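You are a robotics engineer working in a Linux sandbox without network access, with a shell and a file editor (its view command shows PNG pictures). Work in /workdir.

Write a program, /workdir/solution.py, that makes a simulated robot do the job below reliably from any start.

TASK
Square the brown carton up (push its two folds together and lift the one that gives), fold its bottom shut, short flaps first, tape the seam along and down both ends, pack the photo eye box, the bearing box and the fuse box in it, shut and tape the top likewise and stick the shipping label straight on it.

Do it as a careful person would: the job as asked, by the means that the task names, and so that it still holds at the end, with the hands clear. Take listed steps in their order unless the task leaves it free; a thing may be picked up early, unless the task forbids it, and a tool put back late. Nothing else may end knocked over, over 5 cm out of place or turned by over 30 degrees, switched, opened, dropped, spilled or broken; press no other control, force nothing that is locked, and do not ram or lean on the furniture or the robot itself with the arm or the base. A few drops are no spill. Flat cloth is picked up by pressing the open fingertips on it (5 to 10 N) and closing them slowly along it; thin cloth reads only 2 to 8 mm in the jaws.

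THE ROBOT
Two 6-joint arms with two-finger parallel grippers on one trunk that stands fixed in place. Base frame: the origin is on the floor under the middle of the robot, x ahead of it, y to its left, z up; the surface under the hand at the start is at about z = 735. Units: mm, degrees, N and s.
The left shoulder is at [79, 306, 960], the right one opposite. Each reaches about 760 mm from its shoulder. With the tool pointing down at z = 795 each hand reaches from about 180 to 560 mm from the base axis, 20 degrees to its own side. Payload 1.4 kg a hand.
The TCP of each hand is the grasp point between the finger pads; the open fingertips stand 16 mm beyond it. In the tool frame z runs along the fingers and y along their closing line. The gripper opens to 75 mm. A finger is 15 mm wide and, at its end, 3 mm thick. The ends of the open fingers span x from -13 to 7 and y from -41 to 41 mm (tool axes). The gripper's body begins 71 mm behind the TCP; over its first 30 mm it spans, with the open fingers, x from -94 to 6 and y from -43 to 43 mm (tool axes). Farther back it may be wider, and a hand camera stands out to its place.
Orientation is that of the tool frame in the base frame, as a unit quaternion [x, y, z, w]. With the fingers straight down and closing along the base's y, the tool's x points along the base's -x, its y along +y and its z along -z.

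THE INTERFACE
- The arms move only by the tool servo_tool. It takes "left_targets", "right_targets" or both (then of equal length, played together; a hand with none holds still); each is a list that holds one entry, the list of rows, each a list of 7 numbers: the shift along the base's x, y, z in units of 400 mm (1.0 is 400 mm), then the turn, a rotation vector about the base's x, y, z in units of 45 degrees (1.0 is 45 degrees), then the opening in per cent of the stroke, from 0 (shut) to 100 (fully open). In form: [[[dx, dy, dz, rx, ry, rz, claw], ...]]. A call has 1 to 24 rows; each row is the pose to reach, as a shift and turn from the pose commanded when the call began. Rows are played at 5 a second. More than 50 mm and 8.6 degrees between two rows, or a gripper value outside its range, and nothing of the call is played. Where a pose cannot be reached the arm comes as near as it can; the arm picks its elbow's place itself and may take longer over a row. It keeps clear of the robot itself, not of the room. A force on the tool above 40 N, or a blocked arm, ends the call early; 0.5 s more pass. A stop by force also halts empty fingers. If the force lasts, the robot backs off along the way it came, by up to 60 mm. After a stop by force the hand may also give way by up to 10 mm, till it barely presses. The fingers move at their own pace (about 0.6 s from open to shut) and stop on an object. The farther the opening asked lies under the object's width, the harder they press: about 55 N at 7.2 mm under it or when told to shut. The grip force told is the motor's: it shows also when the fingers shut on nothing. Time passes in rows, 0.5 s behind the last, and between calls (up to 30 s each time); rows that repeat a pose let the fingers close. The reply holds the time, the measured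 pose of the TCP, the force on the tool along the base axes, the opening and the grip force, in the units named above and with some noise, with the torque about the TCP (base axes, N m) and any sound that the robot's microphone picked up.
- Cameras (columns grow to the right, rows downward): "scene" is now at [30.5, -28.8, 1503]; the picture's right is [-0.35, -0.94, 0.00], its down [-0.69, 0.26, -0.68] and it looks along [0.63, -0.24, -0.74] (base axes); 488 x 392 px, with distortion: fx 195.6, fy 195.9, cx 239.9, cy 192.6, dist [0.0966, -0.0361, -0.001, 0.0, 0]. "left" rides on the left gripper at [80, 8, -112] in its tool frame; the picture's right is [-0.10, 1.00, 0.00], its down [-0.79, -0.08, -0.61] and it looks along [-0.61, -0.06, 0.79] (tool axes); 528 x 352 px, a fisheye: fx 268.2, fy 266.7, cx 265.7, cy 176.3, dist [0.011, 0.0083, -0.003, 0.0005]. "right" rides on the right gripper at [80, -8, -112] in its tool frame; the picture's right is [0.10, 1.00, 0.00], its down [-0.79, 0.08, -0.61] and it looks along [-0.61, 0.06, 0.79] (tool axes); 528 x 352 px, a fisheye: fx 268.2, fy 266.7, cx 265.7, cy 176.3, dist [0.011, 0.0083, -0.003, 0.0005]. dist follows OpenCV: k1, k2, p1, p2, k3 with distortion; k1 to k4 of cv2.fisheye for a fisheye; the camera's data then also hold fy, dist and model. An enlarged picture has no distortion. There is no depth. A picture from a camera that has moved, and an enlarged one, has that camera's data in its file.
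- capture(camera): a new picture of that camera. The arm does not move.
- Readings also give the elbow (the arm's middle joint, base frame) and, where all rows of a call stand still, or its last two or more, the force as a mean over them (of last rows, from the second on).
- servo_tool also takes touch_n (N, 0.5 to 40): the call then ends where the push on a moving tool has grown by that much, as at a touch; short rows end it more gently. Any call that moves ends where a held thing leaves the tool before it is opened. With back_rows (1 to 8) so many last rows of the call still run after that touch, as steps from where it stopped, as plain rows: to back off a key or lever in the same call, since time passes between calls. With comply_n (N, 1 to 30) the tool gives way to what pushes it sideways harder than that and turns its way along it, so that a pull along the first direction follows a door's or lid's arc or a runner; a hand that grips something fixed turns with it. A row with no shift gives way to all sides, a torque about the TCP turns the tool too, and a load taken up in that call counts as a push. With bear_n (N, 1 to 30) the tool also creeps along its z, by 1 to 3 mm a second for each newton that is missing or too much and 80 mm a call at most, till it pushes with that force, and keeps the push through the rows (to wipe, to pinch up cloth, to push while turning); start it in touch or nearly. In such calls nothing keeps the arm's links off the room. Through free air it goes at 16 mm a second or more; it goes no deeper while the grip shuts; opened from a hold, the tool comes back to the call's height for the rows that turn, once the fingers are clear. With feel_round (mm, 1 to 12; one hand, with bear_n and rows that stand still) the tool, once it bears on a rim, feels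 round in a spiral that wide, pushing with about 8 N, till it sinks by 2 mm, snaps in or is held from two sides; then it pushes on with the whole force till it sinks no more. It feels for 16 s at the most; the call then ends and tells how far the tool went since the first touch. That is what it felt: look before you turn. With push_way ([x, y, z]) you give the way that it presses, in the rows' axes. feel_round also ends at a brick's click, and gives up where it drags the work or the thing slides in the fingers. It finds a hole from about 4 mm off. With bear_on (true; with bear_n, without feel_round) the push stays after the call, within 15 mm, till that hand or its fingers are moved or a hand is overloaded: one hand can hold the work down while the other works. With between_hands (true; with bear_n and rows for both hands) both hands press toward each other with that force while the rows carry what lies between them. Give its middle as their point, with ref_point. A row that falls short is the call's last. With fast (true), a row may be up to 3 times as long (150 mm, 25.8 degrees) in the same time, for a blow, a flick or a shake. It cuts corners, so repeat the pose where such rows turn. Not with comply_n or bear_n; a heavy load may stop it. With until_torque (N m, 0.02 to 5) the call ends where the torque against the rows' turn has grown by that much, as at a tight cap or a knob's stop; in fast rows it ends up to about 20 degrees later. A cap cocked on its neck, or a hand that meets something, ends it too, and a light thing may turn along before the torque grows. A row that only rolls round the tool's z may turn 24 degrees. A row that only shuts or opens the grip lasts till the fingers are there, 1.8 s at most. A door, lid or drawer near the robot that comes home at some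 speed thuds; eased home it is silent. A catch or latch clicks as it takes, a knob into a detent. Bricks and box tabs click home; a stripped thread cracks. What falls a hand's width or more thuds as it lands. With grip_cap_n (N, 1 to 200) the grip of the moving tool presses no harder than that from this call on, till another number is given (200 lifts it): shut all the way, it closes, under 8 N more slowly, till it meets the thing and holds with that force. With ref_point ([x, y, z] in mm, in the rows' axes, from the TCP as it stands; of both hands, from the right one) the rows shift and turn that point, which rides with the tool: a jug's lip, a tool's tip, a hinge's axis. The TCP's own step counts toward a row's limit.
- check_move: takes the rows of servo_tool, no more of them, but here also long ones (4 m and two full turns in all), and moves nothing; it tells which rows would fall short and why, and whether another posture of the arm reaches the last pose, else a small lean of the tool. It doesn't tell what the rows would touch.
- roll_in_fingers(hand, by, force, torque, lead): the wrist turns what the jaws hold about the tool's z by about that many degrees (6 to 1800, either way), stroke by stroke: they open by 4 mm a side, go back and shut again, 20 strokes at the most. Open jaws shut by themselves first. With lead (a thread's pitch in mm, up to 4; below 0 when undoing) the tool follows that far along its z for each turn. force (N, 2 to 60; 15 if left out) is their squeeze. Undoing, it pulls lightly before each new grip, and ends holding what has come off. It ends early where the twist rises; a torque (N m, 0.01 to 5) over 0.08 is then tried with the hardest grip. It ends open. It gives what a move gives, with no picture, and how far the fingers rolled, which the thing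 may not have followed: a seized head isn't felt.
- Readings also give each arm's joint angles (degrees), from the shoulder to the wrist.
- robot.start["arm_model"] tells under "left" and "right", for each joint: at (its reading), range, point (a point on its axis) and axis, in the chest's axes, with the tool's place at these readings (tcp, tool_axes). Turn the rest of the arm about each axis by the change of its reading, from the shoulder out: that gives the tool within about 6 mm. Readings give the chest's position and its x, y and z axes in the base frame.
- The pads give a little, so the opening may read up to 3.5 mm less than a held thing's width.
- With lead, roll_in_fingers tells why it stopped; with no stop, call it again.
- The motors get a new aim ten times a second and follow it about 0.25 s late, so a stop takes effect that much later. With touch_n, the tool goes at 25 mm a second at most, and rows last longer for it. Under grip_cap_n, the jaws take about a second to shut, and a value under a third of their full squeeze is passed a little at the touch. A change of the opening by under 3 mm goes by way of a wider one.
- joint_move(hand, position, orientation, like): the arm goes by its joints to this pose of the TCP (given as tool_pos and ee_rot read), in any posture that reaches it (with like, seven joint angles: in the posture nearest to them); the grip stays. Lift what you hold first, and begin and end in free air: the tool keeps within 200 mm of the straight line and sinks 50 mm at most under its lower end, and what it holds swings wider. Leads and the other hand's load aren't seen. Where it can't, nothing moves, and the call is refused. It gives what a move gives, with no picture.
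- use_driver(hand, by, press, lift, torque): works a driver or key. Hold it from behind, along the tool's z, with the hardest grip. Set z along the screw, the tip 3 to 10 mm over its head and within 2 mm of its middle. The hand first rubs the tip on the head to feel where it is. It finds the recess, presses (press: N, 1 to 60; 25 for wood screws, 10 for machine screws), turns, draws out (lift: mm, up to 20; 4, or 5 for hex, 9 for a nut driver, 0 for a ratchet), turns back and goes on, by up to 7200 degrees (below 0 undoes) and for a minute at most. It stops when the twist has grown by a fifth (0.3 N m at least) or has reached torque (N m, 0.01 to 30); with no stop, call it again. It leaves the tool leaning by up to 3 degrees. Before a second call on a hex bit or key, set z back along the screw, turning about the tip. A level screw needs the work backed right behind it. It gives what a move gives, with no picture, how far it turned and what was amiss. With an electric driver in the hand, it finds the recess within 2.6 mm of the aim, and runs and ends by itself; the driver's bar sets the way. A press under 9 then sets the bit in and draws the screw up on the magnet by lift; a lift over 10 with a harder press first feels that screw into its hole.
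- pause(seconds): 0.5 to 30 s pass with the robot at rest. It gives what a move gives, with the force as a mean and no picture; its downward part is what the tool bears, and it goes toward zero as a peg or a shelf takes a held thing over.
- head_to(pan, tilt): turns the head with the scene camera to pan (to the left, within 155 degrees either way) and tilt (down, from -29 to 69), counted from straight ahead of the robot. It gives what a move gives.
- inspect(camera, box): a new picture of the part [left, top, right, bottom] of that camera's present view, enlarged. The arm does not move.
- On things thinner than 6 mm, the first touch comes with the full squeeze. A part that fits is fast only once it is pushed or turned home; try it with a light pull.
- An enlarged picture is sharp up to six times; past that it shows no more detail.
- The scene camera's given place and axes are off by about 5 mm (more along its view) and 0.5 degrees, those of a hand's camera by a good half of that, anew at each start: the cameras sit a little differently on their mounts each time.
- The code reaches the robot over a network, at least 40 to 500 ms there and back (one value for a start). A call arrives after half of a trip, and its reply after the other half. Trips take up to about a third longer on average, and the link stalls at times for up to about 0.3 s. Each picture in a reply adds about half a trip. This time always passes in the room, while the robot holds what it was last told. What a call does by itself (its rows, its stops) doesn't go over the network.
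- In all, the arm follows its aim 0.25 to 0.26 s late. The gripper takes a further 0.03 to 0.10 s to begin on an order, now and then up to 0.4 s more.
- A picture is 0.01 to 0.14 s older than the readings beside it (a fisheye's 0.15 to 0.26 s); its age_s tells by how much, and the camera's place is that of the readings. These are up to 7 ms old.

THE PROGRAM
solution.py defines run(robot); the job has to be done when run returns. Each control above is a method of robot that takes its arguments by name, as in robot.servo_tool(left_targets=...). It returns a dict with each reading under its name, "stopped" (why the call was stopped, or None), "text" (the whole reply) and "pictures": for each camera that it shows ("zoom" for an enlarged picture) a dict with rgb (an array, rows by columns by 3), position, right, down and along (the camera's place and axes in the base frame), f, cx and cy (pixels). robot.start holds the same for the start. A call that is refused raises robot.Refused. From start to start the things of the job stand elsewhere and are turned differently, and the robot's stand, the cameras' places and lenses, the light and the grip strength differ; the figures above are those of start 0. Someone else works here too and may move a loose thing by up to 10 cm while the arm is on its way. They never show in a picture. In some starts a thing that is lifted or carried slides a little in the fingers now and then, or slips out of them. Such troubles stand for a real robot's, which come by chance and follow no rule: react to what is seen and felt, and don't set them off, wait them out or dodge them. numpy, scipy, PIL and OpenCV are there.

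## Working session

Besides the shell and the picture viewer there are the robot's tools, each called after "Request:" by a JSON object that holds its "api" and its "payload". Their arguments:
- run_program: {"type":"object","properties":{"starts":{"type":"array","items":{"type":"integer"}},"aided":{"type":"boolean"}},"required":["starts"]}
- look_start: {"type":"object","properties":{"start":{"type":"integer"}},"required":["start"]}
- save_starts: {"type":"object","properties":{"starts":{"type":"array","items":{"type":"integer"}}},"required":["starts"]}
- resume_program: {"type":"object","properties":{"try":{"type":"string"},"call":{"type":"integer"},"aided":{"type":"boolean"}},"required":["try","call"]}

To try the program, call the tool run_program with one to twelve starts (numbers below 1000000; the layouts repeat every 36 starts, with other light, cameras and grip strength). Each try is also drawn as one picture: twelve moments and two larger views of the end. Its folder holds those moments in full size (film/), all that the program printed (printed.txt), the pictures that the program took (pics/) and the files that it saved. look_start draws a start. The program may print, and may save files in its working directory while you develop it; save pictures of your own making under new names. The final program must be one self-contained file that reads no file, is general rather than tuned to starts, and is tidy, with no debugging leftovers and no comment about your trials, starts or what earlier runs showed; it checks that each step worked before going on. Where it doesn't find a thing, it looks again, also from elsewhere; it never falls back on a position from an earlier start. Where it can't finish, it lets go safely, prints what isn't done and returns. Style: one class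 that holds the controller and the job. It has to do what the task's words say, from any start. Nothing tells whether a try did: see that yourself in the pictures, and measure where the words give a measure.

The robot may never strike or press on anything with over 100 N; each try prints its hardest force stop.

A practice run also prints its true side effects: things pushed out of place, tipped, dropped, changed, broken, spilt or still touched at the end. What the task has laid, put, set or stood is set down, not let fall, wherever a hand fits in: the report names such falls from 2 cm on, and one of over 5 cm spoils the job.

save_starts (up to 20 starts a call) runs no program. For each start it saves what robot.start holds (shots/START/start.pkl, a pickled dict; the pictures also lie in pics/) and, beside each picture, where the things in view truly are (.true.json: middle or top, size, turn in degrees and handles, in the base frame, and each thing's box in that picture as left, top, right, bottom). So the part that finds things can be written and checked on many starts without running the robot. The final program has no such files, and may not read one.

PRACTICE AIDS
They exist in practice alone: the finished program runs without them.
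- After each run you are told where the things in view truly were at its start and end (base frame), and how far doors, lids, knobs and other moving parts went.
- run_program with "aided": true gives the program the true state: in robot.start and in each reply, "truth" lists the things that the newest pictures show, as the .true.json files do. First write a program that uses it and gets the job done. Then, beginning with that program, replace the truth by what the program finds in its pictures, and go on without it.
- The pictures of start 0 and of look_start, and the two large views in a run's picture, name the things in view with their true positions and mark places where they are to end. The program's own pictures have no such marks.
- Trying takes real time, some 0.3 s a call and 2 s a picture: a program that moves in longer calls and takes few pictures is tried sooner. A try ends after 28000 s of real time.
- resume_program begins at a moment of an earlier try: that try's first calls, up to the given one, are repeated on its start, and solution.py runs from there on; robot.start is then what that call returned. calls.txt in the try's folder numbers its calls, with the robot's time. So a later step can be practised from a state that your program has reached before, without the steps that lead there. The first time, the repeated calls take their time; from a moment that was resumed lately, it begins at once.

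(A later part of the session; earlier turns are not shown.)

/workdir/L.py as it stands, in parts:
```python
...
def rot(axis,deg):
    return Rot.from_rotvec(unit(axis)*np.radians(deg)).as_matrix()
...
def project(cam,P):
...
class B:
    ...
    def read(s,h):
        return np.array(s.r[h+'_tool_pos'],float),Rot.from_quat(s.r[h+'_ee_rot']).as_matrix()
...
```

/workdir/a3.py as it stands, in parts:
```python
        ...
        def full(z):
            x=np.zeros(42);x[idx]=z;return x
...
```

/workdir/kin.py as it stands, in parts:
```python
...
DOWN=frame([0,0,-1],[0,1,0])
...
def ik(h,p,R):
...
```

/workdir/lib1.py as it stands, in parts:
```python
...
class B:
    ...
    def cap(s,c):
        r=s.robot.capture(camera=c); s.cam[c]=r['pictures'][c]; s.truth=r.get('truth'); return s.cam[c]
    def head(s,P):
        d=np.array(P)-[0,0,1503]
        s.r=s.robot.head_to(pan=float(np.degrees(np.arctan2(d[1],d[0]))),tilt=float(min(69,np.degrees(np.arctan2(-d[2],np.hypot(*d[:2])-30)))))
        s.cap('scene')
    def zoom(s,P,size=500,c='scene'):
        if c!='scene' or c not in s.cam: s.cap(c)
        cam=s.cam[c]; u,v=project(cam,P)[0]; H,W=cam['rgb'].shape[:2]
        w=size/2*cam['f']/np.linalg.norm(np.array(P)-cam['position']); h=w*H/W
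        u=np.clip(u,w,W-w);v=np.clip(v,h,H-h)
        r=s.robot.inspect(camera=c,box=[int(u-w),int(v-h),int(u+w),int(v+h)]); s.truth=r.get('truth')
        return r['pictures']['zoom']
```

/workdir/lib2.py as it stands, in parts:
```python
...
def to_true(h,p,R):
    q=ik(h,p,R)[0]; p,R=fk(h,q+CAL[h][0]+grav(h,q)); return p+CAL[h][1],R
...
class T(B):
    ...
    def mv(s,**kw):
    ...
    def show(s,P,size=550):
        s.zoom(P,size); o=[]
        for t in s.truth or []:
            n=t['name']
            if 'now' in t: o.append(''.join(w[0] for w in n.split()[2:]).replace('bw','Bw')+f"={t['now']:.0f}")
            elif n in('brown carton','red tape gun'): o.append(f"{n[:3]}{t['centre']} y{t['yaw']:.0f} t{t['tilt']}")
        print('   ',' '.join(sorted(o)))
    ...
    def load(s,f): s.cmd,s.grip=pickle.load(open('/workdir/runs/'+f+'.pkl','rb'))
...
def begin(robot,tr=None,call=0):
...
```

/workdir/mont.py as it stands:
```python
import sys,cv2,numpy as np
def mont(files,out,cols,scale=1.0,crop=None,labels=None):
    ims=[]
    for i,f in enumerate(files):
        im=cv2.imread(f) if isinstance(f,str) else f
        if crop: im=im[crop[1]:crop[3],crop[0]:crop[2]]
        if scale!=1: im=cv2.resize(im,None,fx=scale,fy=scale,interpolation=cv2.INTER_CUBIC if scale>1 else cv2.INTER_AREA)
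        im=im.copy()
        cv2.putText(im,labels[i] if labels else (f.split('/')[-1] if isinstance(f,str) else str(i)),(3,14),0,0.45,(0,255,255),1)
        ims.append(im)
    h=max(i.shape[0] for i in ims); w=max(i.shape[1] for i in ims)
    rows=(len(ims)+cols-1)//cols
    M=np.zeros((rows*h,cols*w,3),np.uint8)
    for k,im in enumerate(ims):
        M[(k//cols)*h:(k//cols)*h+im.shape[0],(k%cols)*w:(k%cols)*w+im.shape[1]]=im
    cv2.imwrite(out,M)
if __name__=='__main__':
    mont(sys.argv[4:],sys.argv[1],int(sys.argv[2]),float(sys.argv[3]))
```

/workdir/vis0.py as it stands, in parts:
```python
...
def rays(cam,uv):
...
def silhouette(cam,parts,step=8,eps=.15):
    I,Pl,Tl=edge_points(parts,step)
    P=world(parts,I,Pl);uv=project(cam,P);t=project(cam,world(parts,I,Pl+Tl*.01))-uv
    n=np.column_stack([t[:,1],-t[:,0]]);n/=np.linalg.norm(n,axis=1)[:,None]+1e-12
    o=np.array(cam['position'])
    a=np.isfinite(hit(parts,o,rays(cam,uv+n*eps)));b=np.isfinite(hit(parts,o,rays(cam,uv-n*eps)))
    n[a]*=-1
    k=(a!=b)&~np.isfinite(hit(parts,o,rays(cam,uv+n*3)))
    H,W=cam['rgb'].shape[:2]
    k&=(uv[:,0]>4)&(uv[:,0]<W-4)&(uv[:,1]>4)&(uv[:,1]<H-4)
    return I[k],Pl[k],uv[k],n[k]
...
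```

View /workdir/v/m.png

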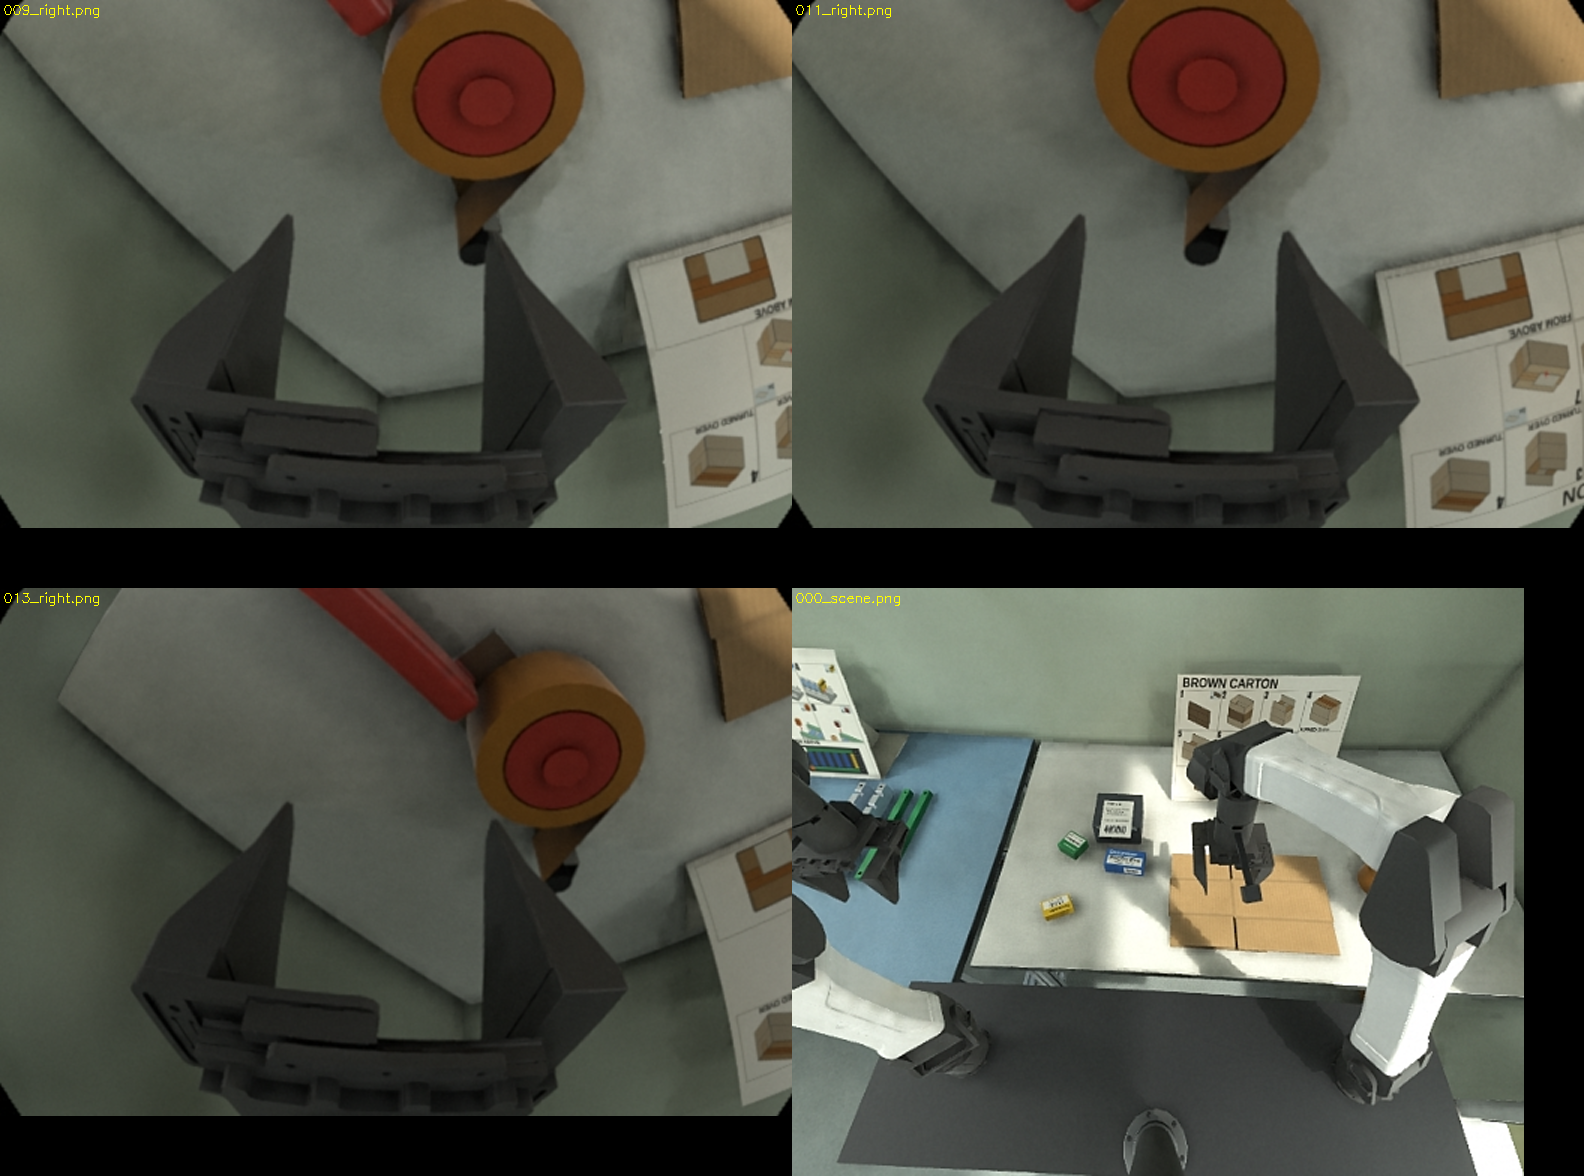

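```bash
cd /workdir && cat L.py | head -3; cat > a5.py <<'E'
exec(open('kin.py').read()+open('lib1.py').read()+open('lib2.py').read())
from vis0 import rays
log=pickle.load(open('runs/015_start28/log.pkl','rb'))
cams=[]
for (p,R),cam in log[:3]:
    pt,Rt=to_true('right',p,R); D=Rt@R.T
    c=dict(cam,position=pt+D@(np.array(cam['position'])-p),right=D@cam['right'],down=D@cam['down'],along=D@cam['along']); cams.append(c); print(c['position'])
def tri(obs):
    A=0;b=0
    for i,uv in obs.items():
        d=rays(cams[i],np.array([uv],float))[0]; M=np.eye(3)-np.outer(d,d); A=A+M; b=b+M@cams[i]['position']
    return np.linalg.solve(A,b)
G=np.array([440,-536,764.]); Rg=rot(Z,10)
P=tri({0:(324.7,68),1:(277.3,56.7),2:(377.3,120.7)}); print('hub',P,(P-G)@Rg)
ims=[]
for z in (790,750):
  for c in cams:
    xs=np.arange(-170,180,.5); ys=np.arange(80,-80,-.5)
    Xg,Yg=np.meshgrid(xs,ys); P=np.column_stack([Xg.ravel(),Yg.ravel(),np.full(Xg.size,z-764.)])@Rg.T+G
    uv=project(c,P).reshape(*Xg.shape,2).astype(np.float32)
    im=cv2.remap(c['rgb'],uv[...,0],uv[...,1],cv2.INTER_CUBIC); im=np.clip(im*1.8,0,255).astype(np.uint8)
    for x in range(-150,180,50): cv2.line(im,(int((x+170)*2),0),(int((x+170)*2),319),(0,255,255),1); cv2.putText(im,str(x),(int((x+170)*2),12),0,.4,(255,255,255))
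    for y in (-50,0,50): cv2.line(im,(0,(80-y)*2),(699,(80-y)*2),(0,255,255),1)
    ims.append(im)
cv2.imwrite('v/m.png',np.hstack([np.vstack(ims[:3]),np.vstack(ims[3:])])[...,::-1])
E
python a5.py; grep -o '"name": "red tape gun"[^}]*}' -h shots/*/pics/*.true.json | sort -u | head -20
```

```text
import numpy as np, time, pickle
from scipy.spatial.transform import Rotation as Rot
np.set_printoptions(precision=1,suppress=True,linewidth=200)
[ 376.  -523.2  978.9]
[ 401.7 -501.6  968.1]
[ 313.6 -527.8  977.2]
hub [ 477.3 -524.5  791.9] [38.8  4.8 27.9]
"name": "red tape gun", "centre": [397.0, -477.0, 764.0], "size": [307.0, 125.0, 58.0], "yaw": 1.0, "tilt": 0, "foot_top_z": [735.0, 793.0], "handles": [[304.0, -497.0, 764.0]], "box": [-28, 86, 52, 184]}
"name": "red tape gun", "centre": [397.0, -477.0, 764.0], "size": [307.0, 125.0, 58.0], "yaw": 1.0, "tilt": 0, "foot_top_z": [735.0, 793.0], "handles": [[304.0, -497.0, 764.0]], "box": [-7, -17, 119, 187]}
"name": "red tape gun", "centre": [397.0, -477.0, 764.0], "size": [307.0, 125.0, 58.0], "yaw": 1.0, "tilt": 0, "foot_top_z": [735.0, 793.0], "handles": [[304.0, -497.0, 764.0]], "box": [357, 162, 399, 240]}
"name": "red tape gun", "centre": [411.0, -658.0, 764.0], "size": [307.0, 125.0, 58.0], "yaw": -3.0, "tilt": 0, "foot_top_z": [735.0, 793.0], "handles": [[316.0, -671.0, 764.0]], "box": [-12, 44, 89, 243]}
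"name": "red tape gun", "centre": [411.0, -658.0, 764.0], "size": [307.0, 125.0, 58.0], "yaw": -3.0, "tilt": 0, "foot_top_z": [735.0, 793.0], "handles": [[316.0, -671.0, 764.0]], "box": [-45, 198, -34, 235]}
"name": "red tape gun", "centre": [411.0, -658.0, 764.0], "size": [307.0, 125.0, 58.0], "yaw": -3.0, "tilt": 0, "foot_top_z": [735.0, 793.0], "handles": [[316.0, -671.0, 764.0]], "box": [327, 140, 359, 182]}
"name": "red tape gun", "centre": [417.0, -475.0, 764.0], "size": [307.0, 125.0, 58.0], "yaw": 12.0, "tilt": 0, "foot_top_z": [735.0, 793.0], "handles": [[329.0, -511.0, 764.0]], "box": [-45, 196, -34, 234]}
"name": "red tape gun", "centre": [417.0, -475.0, 764.0], "size": [307.0, 125.0, 58.0], "yaw": 12.0, "tilt": 0, "foot_top_z": [735.0, 793.0], "handles": [[329.0, -511.0, 764.0]], "box": [-7, 25, 113, 207]}
"name": "red tape gun", "centre": [417.0, -475.0, 764.0], "size": [307.0, 125.0, 58.0], "yaw": 12.0, "tilt": 0, "foot_top_z": [735.0, 793.0], "handles": [[329.0, -511.0, 764.0]], "box": [345, 167, 394, 243]}
"name": "red tape gun", "centre": [440.0, -686.0, 764.0], "size": [307.0, 125.0, 58.0], "yaw": 10.0, "tilt": 0, "foot_top_z": [735.0, 793.0], "handles": [[351.0, -719.0, 764.0]], "box": [-16, 26, 109, 227]}
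"name": "red tape gun", "centre": [440.0, -686.0, 764.0], "size": [307.0, 125.0, 58.0], "yaw": 10.0, "tilt": 0, "foot_top_z": [735.0, 793.0], "handles": [[351.0, -719.0, 764.0]], "box": [-45, 204, -25, 251]}
"name": "red tape gun", "centre": [440.0, -686.0, 764.0], "size": [307.0, 125.0, 58.0], "yaw": 10.0, "tilt": 0, "foot_top_z": [735.0, 793.0], "handles": [[351.0, -719.0, 764.0]], "box": [378, 160, 434, 216]}
"name": "red tape gun", "centre": [442.0, -557.0, 764.0], "size": [307.0, 125.0, 58.0], "yaw": 15.0, "tilt": 0, "foot_top_z": [735.0, 793.0], "handles": [[356.0, -597.0, 764.0]], "box": [-44, 211, -40, 223]}
"name": "red tape gun", "centre": [442.0, -557.0, 764.0], "size": [307.0, 125.0, 58.0], "yaw": 15.0, "tilt": 0, "foot_top_z": [735.0, 793.0], "handles": [[356.0, -597.0, 764.0]], "box": [338, 124, 407, 197]}
"name": "red tape gun", "centre": [442.0, -557.0, 764.0], "size": [307.0, 125.0, 58.0], "yaw": 15.0, "tilt": 0, "foot_top_z": [735.0, 793.0], "handles": [[356.0, -597.0, 764.0]], "box": [6, 5, 132, 185]}
"name": "red tape gun", "centre": [451.0, -537.0, 764.0], "size": [307.0, 125.0, 58.0], "yaw": 0.0, "tilt": 0, "foot_top_z": [735.0, 793.0], "handles": [[357.0, -554.0, 764.0]], "box": [-46, 181, -21, 235]}
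"name": "red tape gun", "centre": [451.0, -537.0, 764.0], "size": [307.0, 125.0, 58.0], "yaw": 0.0, "tilt": 0, "foot_top_z": [735.0, 793.0], "handles": [[357.0, -554.0, 764.0]], "box": [288, 141, 332, 196]}
"name": "red tape gun", "centre": [451.0, -537.0, 764.0], "size": [307.0, 125.0, 58.0], "yaw": 0.0, "tilt": 0, "foot_top_z": [735.0, 793.0], "handles": [[357.0, -554.0, 764.0]], "box": [33, 38, 137, 216]}
"name": "red tape gun", "centre": [466.0, -577.0, 764.0], "size": [307.0, 125.0, 58.0], "yaw": 34.0, "tilt": 0, "foot_top_z": [735.0, 793.0], "handles": [[398.0, -643.0, 764.0]], "box": [-13, 69, 111, 234]}
"name": "red tape gun", "centre": [466.0, -577.0, 764.0], "size": [307.0, 125.0, 58.0], "yaw": 34.0, "tilt": 0, "foot_top_z": [735.0, 793.0], "handles": [[398.0, -643.0, 764.0]], "box": [-39, 178, 58, 273]}
```

View /workdir/v/m.png

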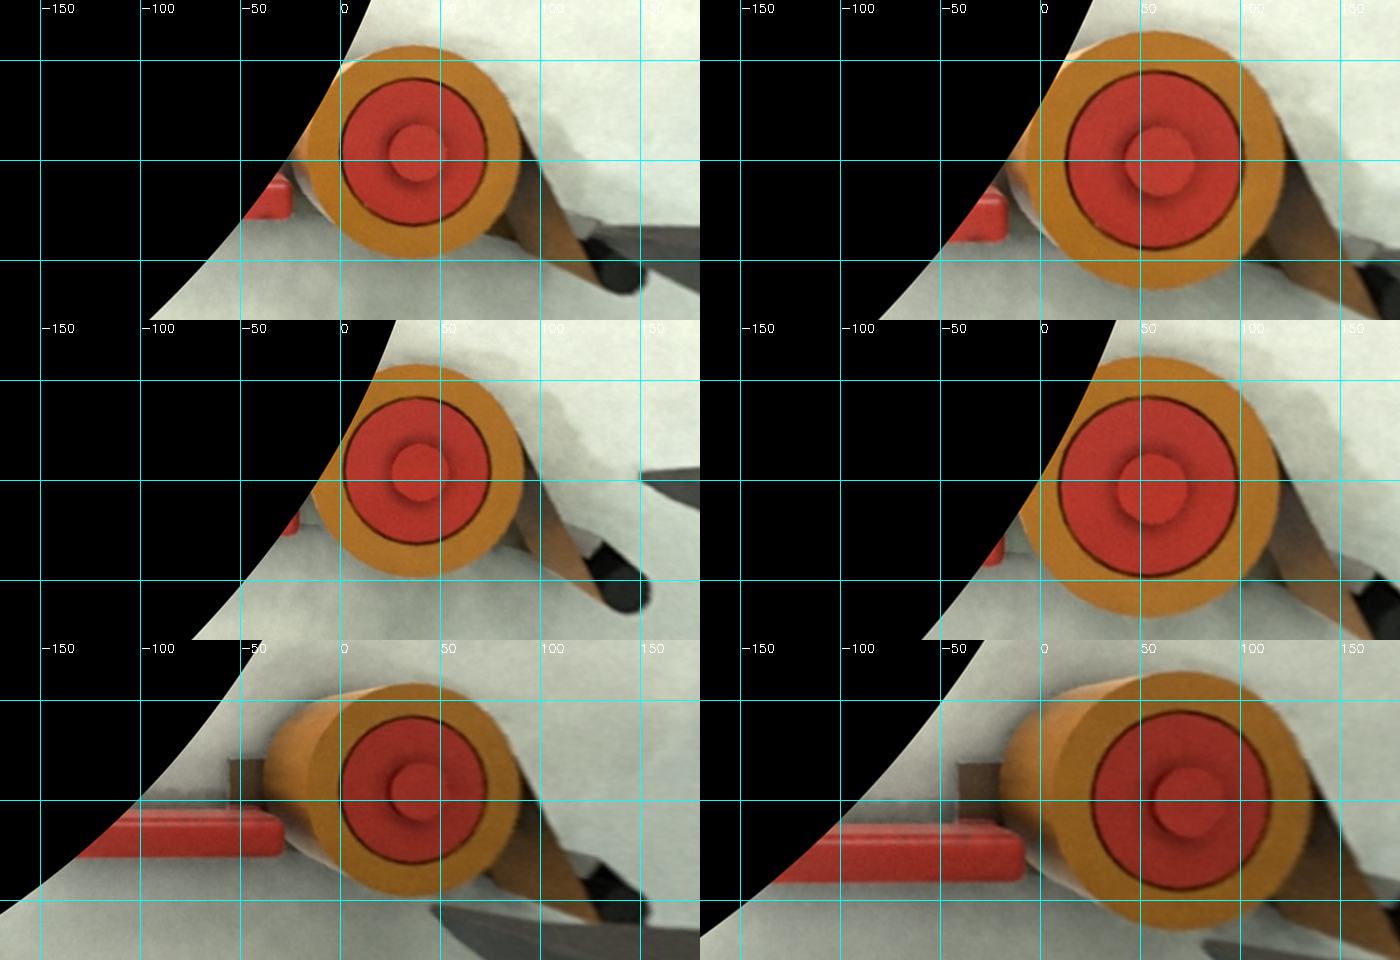

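```bash
cd /workdir && cat > t.py <<'E'
def run(robot):
    b=begin(robot)
    G=np.array([440,-536,764.]); Rg=rot(Z,10)
    a=45
    Rt=Rg@rot(Y,-a)@DOWN
    H=G+Rg@[-50,-20,0]+[0,0,-2]
    tip=H+Rt[:,2]*20
    print(ik('right',H,Rt))
    b.mv(left=([300,250,950],DOWN),right=(tip+[0,0,110],Rt,70),hold=1)
    b.mv(right=(tip,),step=15,hold=2)
    b.cap('right')
    b.mv(right=(None,None,0),hold=4)
    b.mark('gripped')
    b.cap('right')
    b.mv(right=(tip+[0,0,120],),step=15,hold=3)
    print(b.r['text'][:900])
    b.head(G); b.show(G+[0,0,100],500)
    # carry to the middle, plane flat
    R2=rot(Z,55)@rot(Y,-a)@DOWN
    b.mv(right=([340,-230,950],R2),hold=2)
    b.mark('carried')
    P=np.array([340,-230,950])+rot(Z,55)@[180,-30,15]
    b.head(P); b.show(P,200)
    b.mv(left=(P+[0,130,40],rot(Z,-60)@rot(Y,-10)@DOWN),hold=2)
    b.cap('left'); b.zoom(P,130,'left')
    b.end()
E
cat kin.py lib1.py lib2.py t.py > solution.py; python dry.py 28 2>&1 | tail -20
```

```text
right_elbow: [153.1, -237.8, 1207.9]
chest position: [0.0, 0.1, 959.9]
chest axes: [[1.0, 0.0004, 0.0], [-0.0004, 1.0, 0.0], [0.0, 0.0, 1.0]]
head pan, tilt: [3.0, 59.4]
    Bw=178 bbf=0 bro[411.0, -125.0, 737.0] y-90 t0 btf=0 fbf=0 ftf=0 lbf=0 ltf=0 lw=2
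0s r [ 339.7 -230.   949.8] e[-0.  0. -0.] F[-1. -0. -1.] w0
== call 10 carried
    Bw=178 bbf=0 bro[411.0, -125.0, 737.0] y-90 t0 btf=0 fbf=0 ftf=0 lbf=0 ltf=0 lw=2
FAR left [ 467.8   30.2 1005. ] (array([-34.8,  56.4,  13.8, 100.7,  -4.2,  24.8]), np.float64(-16.37098441865379))
Traceback (most recent call last):
  File "/workdir/dry.py", line 26, in <module>
    runpy.run_path('/workdir/solution.py')['run'](Fake(int(sys.argv[1]),eval(sys.argv[2]) if len(sys.argv)>2 else None))
    ~~~~~~~~~~~~~~~~~~~~~~~~~~~~~~~~~~~~~~~~~~~~~^^^^^^^^^^^^^^^^^^^^^^^^^^^^^^^^^^^^^^^^^^^^^^^^^^^^^^^^^^^^^^^^^^^^^^^
  File "/workdir/solution.py", line 213, in run
    b.mv(left=(P+[0,130,40],rot(Z,-60)@rot(Y,-10)@DOWN),hold=2)
    ~~~~^^^^^^^^^^^^^^^^^^^^^^^^^^^^^^^^^^^^^^^^^^^^^^^^^^^^^^^
  File "/workdir/solution.py", line 158, in mv
    if ik(h,p-R@TIP-CAL[h][1],R)[1]<-8: print('FAR',h,p,ik(h,p-R@TIP-CAL[h][1],R)); raise RuntimeError('reach')
                                                                                    ^^^^^^^^^^^^^^^^^^^^^^^^^^^
RuntimeError: reach
```

```bash
cd /workdir && python - <<'E'
s=open('t.py').read()
s=s.replace("b.mv(right=([340,-230,950],R2),hold=2)","b.mv(right=([340,-230,850],R2),hold=2)").replace("P=np.array([340,-230,950])","P=np.array([340,-230,850])").replace("P+[0,130,40],rot(Z,-60)@rot(Y,-10)@DOWN","P+[-30,70,50],rot(Z,-50)@rot(Y,-10)@DOWN")
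open('t.py','w').write(s)
E
cat > mk.sh <<'E'
#!/bin/bash
cat kin.py lib1.py lib2.py t.py > solution.py; python dry.py ${1:-28} 2>&1 | grep -E "FAR|UNREACH|Error|^==|line" | tail -8
E
chmod +x mk.sh; ./mk.sh
```

```text
== call 10 carried
UNREACHABLE left 10 [429.3 -36.1 936.5] [-42.4  64.6  14.   88.1  -1.3   6.5]
  File "/workdir/dry.py", line 26, in <module>
  File "/workdir/solution.py", line 213, in run
  File "/workdir/solution.py", line 161, in mv
  File "/workdir/solution.py", line 98, in path
    j=int(np.argmin(m)); print('UNREACHABLE',h,j,rows[h][j][0],ik(h,*rows[h][j][:2])[0]); raise RuntimeError('reach')
RuntimeError: reach
```

Request:
{"api": "run_program", "payload": {"starts": [28], "aided": true}}

```text
start 28: the program crashed; ended at 19 s after 13 calls; force stops 0; side effects: tape gun is still touched; picture: runs/016_start28/film.png
truly, at the start (base frame, mm): brown carton middle [411.0, -125.0, 737.0], turned -90.0 degrees; photo eye box middle [493.0, 99.0, 754.0], turned -95.0 degrees; brown carton inside top [366.0, -125.0, 813.0], turned -90.0 degrees; bearing box middle [540.0, 239.0, 750.0], turned 59.0 degrees; fuse box middle [364.0, 247.0, 748.0], turned 115.0 degrees; shipping label middle [586.0, 125.0, 810.0], turned -90.0 degrees; brown carton left bottom flap middle [326.0, -90.0, 743.0], turned to 0.0 degrees (shut 90.0, open 0.0); brown carton front bottom flap middle [322.0, -125.0, 737.0], turned to 0.0 degrees (shut 90.0, open 0.0); brown carton left wall middle [411.0, -90.0, 743.0], turned to 2.0 degrees (shut 90.0, open 0.0); brown carton back bottom flap middle [322.0, -275.0, 746.0], turned to 0.0 degrees (shut 90.0, open 0.0); brown carton left top flap middle [496.0, -90.0, 743.0], turned to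 0.0 degrees (shut 90.0, open 0.0); brown carton back wall middle [411.0, -275.0, 746.0], turned to 178.0 degrees (shut 90.0, open 0.0); brown carton front top flap middle [500.0, -125.0, 737.0], turned to 0.0 degrees (shut 90.0, open 0.0); brown carton back top flap middle [500.0, -275.0, 746.0], turned to 0.0 degrees (shut 90.0, open 0.0); label feeder middle [612.0, 125.0, 772.0], turned -90.0 degrees
truly, at the end (base frame, mm): brown carton middle [411.0, -125.0, 737.0], turned -90.0 degrees; photo eye box middle [493.0, 99.0, 754.0], turned -95.0 degrees; brown carton inside top [366.0, -125.0, 813.0], turned -90.0 degrees; bearing box middle [540.0, 239.0, 750.0], turned 59.0 degrees; fuse box middle [364.0, 247.0, 748.0], turned 115.0 degrees; shipping label middle [586.0, 125.0, 810.0], turned -90.0 degrees; red tape gun middle [333.0, -199.0, 846.0], turned 54.0 degrees; brown carton back bottom flap middle [322.0, -275.0, 746.0], turned to 0.0 degrees (shut 90.0, open 0.0); brown carton back wall middle [411.0, -275.0, 746.0], turned to 178.0 degrees (shut 90.0, open 0.0); brown carton front bottom flap middle [322.0, -125.0, 737.0], turned to 0.0 degrees (shut 90.0, open 0.0); brown carton left bottom flap middle [326.0, -90.0, 743.0], turned to 0.0 degrees (shut 90.0, open 0.0); brown carton back top flap middle [500.0, -275.0, 746.0], turned to 0.0 degrees (shut 90.0, open 0.0); brown carton left wall middle [411.0, -90.0, 743.0], turned to 2.0 degrees (shut 90.0, open 0.0); brown carton front top flap middle [500.0, -125.0, 737.0], turned to 0.0 degrees (shut 90.0, open 0.0); brown carton left top flap middle [496.0, -90.0, 743.0], turned to 0.0 degrees (shut 90.0, open 0.0); label feeder middle [612.0, 125.0, 772.0], turned -90.0 degrees
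truly, parts that move: brown carton left bottom flap turns from 90 (shut) to 0 (open) degrees: 0 at the start, 0 to 0 on the way, 0 at the end; brown carton front bottom flap turns from 90 (shut) to 0 (open) degrees: 0 at the start, 0 to 0 on the way, 0 at the end; brown carton left wall turns from 90 (shut) to 0 (open) degrees: 2 at the start, 2 to 2 on the way, 2 at the end; brown carton back bottom flap turns from 90 (shut) to 0 (open) degrees: 0 at the start, 0 to 0 on the way, 0 at the end; brown carton left top flap turns from 90 (shut) to 0 (open) degrees: 0 at the start, 0 to 0 on the way, 0 at the end; brown carton back wall turns from 90 (shut) to 0 (open) degrees: 178 at the start, 178 to 178 on the way, 178 at the end; brown carton front top flap turns from 90 (shut) to 0 (open) degrees: 0 at the start, 0 to 0 on the way, 0 at the end; brown carton back top flap turns from 90 (shut) to 0 (open) degrees: 0 at the start, 0 to 0 on the way, 0 at the end
, np.float64(51.02157214556214))
4s l [298.5 248.9 949.6] e[-1. -1. -0.] F[0. 1. 0.] w75 r [ 406.5 -559.8  857.5] e[-2.  2. -0.] F[-2.  1.  1.] w53
7s r [ 407.8 -563.   748.9] e[-0. -1.  1.] F[1. 0. 1.] w53
9s r [ 408.  -563.3  749. ] e[-0. -1.  1.] F[ 1. -1.  2.] w22
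== call 4 gripped
12s r [ 393.3 -555.   845.9] e[-15.   7. -22.] F[ 1. -0. -6.] w22
time_s: 11.9
left_tool_pos: [296.6, 245.7, 965.1]
left_ee_rot: [-0.006, 1.0, -0.005, 0.024]
left_ft_force: [-0.1, 0.1, 0.1]
left_mean force: [-0.32, 0.35, -0.06]
left_moment: [-0.04, 0.03, 0.0]
left_gripper_width: 75.1
left_gripper_force: 0.1
left_joint angles: [10.8, 0.5, 0.0, 107.0, 69.6, 89.9, 11.5]
left_elbow: [82.0, 295.9, 1224.0]
right_tool_pos: [375.8, -578.7, 872.3]
right_ee_rot: [-0.073, 0.921, 0.019, 0.382]
right_ft_force: [1.3, -0.5, -6.2]
right_mean force: [-0.06, 0.01, -6.2]
right_moment: [-0.13, 0.24, 0.02]
right_gripper_width: 22.0
right_gripper_force: 54.9
right_joint angles: [-51.5, 20.6, 0.0, 111.7, 20.2, 52.7, -51.1]
right_elbow: [130.0, -387.9, 1207.1]
right joints allow a turn about the tool's z of: [170.0, -60.0]
chest position: [0.1, 0.0, 959.9]
chest axes: [[1.0, 0.0, -0.0001], [0.0, 1.0, 0.0001], [0.0001, -0.0001, 1.0]]
head pan, tilt: [3.0, 59.4]
    Bw=178 bbf=0 bro[411.0, -125.0, 737.0] y-90 t0 btf=0 lbf=0 lw=2 rbf=-0 red[426.0, -533.0, 857.0] y10 t5 rtf=-0 rw=2
17s r [ 325.1 -237.   835.7] e[-15.  -7. -14.] F[ 1. -1. -4.] w22
== call 10 carried
    Bw=178 bbf=0 bro[411.0, -125.0, 737.0] y-90 t0 btf=0 fbf=0 lbf=0 lw=2 rbf=-0 red[333.0, -199.0, 846.0] y54 t5 rtf=-0 rw=2
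UNREACHABLE left 10 [429.3 -36.1 936.5] [-42.4  64.6  14.   88.1  -1.3   6.5]
Traceback (most recent call last):
  File "solution.py", line 213, in run
    b.mv(left=(P+[-30,70,50],rot(Z,-50)@rot(Y,-10)@DOWN),hold=2)
    ~~~~^^^^^^^^^^^^^^^^^^^^^^^^^^^^^^^^^^^^^^^^^^^^^^^^^^^^^^^^
  File "solution.py", line 161, in mv
    q=s.quiet; s.quiet=True; r=s.path(**kw); s.quiet=q
                               ~~~~~~^^^^^^
  File "solution.py", line 98, in path
    j=int(np.argmin(m)); print('UNREACHABLE',h,j,rows[h][j][0],ik(h,*rows[h][j][:2])[0]); raise RuntimeError('reach')
                                                                                          ^^^^^^^^^^^^^^^^^^^^^^^^^^^
RuntimeError: reach
```

```bash
cd /workdir && cat > t.py <<'E'
def run(robot):
    b=begin(robot,'016_start28',10)
    P=np.array([333,-199,846.])+rot(Z,54)@[135,-45,-10]
    b.head(P); b.show(P,160)
    b.mv(left=(P+[-30,110,40],rot(Z,-50)@rot(Y,-20)@DOWN),hold=2)
    b.cap('left'); b.zoom(P,130,'left')
    b.mv(left=(P+[-10,60,55],rot(Z,-50)@rot(Y,-25)@DOWN),hold=2)
    b.zoom(P,130,'left')
    b.end()
E
./mk.sh
```

```text
(no output)
```

Request:
{"api": "resume_program", "payload": {"try": "016_start28", "call": 10, "aided": true}}

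```text
start 28: the program ran to its end; ended at 24 s after 10 calls; force stops 0; side effects: tape gun is still touched; picture: runs/017_start28/film.png
truly, at the start (base frame, mm): brown carton middle [411.0, -125.0, 737.0], turned -90.0 degrees; photo eye box middle [493.0, 99.0, 754.0], turned -95.0 degrees; brown carton inside top [366.0, -125.0, 813.0], turned -90.0 degrees; bearing box middle [540.0, 239.0, 750.0], turned 59.0 degrees; fuse box middle [364.0, 247.0, 748.0], turned 115.0 degrees; shipping label middle [586.0, 125.0, 810.0], turned -90.0 degrees; brown carton left bottom flap middle [326.0, -90.0, 743.0], turned to 0.0 degrees (shut 90.0, open 0.0); brown carton front bottom flap middle [322.0, -125.0, 737.0], turned to 0.0 degrees (shut 90.0, open 0.0); brown carton left wall middle [411.0, -90.0, 743.0], turned to 2.0 degrees (shut 90.0, open 0.0); brown carton back bottom flap middle [322.0, -275.0, 746.0], turned to 0.0 degrees (shut 90.0, open 0.0); brown carton left top flap middle [496.0, -90.0, 743.0], turned to 0.0 degrees (shut 90.0, open 0.0); brown carton back wall middle [411.0, -275.0, 746.0], turned to 178.0 degrees (shut 90.0, open 0.0); brown carton front top flap middle [500.0, -125.0, 737.0], turned to 0.0 degrees (shut 90.0, open 0.0); brown carton back top flap middle [500.0, -275.0, 746.0], turned to 0.0 degrees (shut 90.0, open 0.0); label feeder middle [612.0, 125.0, 772.0], turned -90.0 degrees
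truly, at the end (base frame, mm): brown carton middle [411.0, -125.0, 737.0], turned -90.0 degrees; photo eye box middle [493.0, 99.0, 754.0], turned -95.0 degrees; brown carton inside top [366.0, -125.0, 813.0], turned -90.0 degrees; bearing box middle [540.0, 239.0, 750.0], turned 59.0 degrees; fuse box middle [364.0, 247.0, 748.0], turned 115.0 degrees; shipping label middle [586.0, 125.0, 810.0], turned -90.0 degrees; red tape gun middle [333.0, -199.0, 846.0], turned 54.0 degrees; brown carton back bottom flap middle [322.0, -275.0, 746.0], turned to 0.0 degrees (shut 90.0, open 0.0); brown carton back wall middle [411.0, -275.0, 746.0], turned to 178.0 degrees (shut 90.0, open 0.0); brown carton front bottom flap middle [322.0, -125.0, 737.0], turned to 0.0 degrees (shut 90.0, open 0.0); brown carton left wall middle [411.0, -90.0, 743.0], turned to 2.0 degrees (shut 90.0, open 0.0); brown carton left top flap middle [496.0, -90.0, 743.0], turned to 0.0 degrees (shut 90.0, open 0.0); brown carton left bottom flap middle [326.0, -90.0, 743.0], turned to 0.0 degrees (shut 90.0, open 0.0); brown carton front top flap middle [500.0, -125.0, 737.0], turned to 0.0 degrees (shut 90.0, open 0.0); brown carton back top flap middle [500.0, -275.0, 746.0], turned to 0.0 degrees (shut 90.0, open 0.0); label feeder middle [612.0, 125.0, 772.0], turned -90.0 degrees
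truly, parts that move: brown carton left bottom flap turns from 90 (shut) to 0 (open) degrees: 0 at the start, 0 to 0 on the way, 0 at the end; brown carton front bottom flap turns from 90 (shut) to 0 (open) degrees: 0 at the start, 0 to 0 on the way, 0 at the end; brown carton left wall turns from 90 (shut) to 0 (open) degrees: 2 at the start, 2 to 2 on the way, 2 at the end; brown carton back bottom flap turns from 90 (shut) to 0 (open) degrees: 0 at the start, 0 to 0 on the way, 0 at the end; brown carton left top flap turns from 90 (shut) to 0 (open) degrees: 0 at the start, 0 to 0 on the way, 0 at the end; brown carton back wall turns from 90 (shut) to 0 (open) degrees: 178 at the start, 178 to 178 on the way, 178 at the end; brown carton front top flap turns from 90 (shut) to 0 (open) degrees: 0 at the start, 0 to 0 on the way, 0 at the end; brown carton back top flap turns from 90 (shut) to 0 (open) degrees: 0 at the start, 0 to 0 on the way, 0 at the end
    Bw=178 bbf=0 bro[411.0, -125.0, 737.0] y-90 t0 btf=0 fbf=0 ftf=0 lbf=0 ltf=0 lw=2 red[333.0, -199.0, 846.0] y54 t5
22s l [416.8  -6.4 875.9] e[-2. -0. -0.] F[-1.  0. -0.] w75
24s l [439.4 -56.8 892.2] e[ 1. -1.  1.] F[-0.  1. -1.] w75
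```

```bash
cd /workdir && d=$(ls -d runs/* | tail -1); ls $d/pics; python mont.py v/m.png 3 1 $d/pics/*zoom.png $d/pics/01*left.png runs/016_start28/pics/005*right.png
```

```text
016_scene.json
016_scene.png
017_zoom.json
017_zoom.png
019_left.json
019_left.png
020_left.json
020_left.png
021_zoom.json
021_zoom.png
023_left.json
023_left.png
024_zoom.json
024_zoom.png[ WARN:0@0.026] global loadsave.cpp:275 findDecoder imread_('runs/016_start28/pics/005*right.png'): can't open/read file: check file path/integrity
Traceback (most recent call last):
  File "/workdir/mont.py", line 18, in <module>
    mont(sys.argv[4:],sys.argv[1],int(sys.argv[2]),float(sys.argv[3]))
    ~~~~^^^^^^^^^^^^^^^^^^^^^^^^^^^^^^^^^^^^^^^^^^^^^^^^^^^^^^^^^^^^^^
  File "/workdir/mont.py", line 8, in mont
    im=im.copy()
       ^^^^^^^
AttributeError: 'NoneType' object has no attribute 'copy'
```

View /workdir/v/m.png

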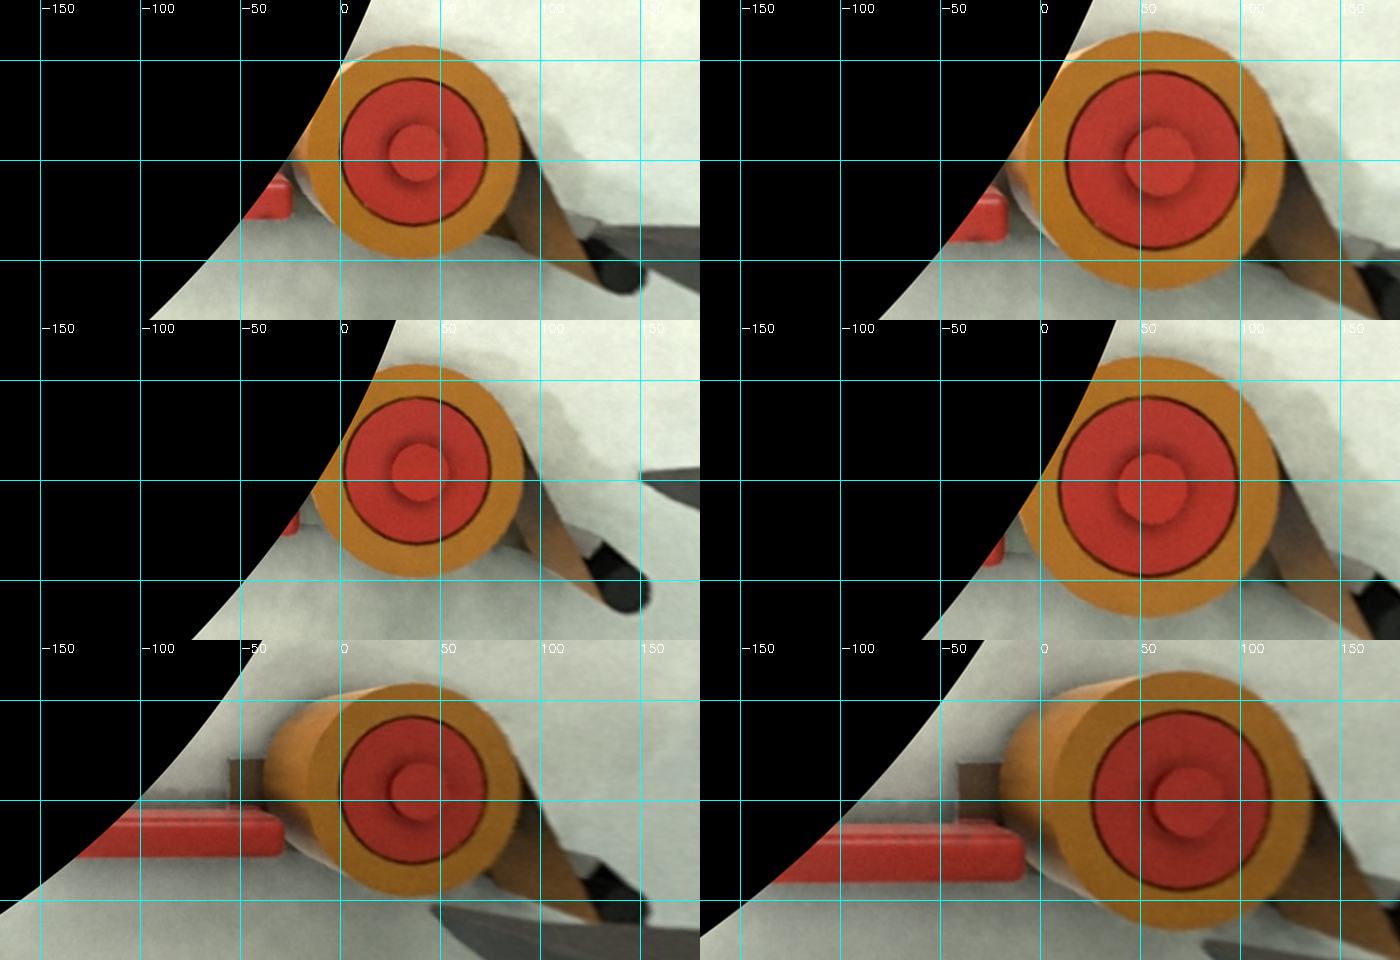

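```bash
cd /workdir && d=$(ls -d runs/* | tail -1); ls runs/016_start28/pics; python mont.py v/m.png 3 1 $d/pics/*zoom.png $d/pics/019*left.png $(ls runs/016_start28/pics/*right.png | tail -2)
```

```text
000_left.json
000_left.png
000_right.json
000_right.png
000_scene.json
000_scene.png
004_right.json
004_right.png
006_right.json
006_right.png
010_scene.json
010_scene.png
011_zoom.json
011_zoom.png
015_scene.json
015_scene.png
016_zoom.json
016_zoom.png
```

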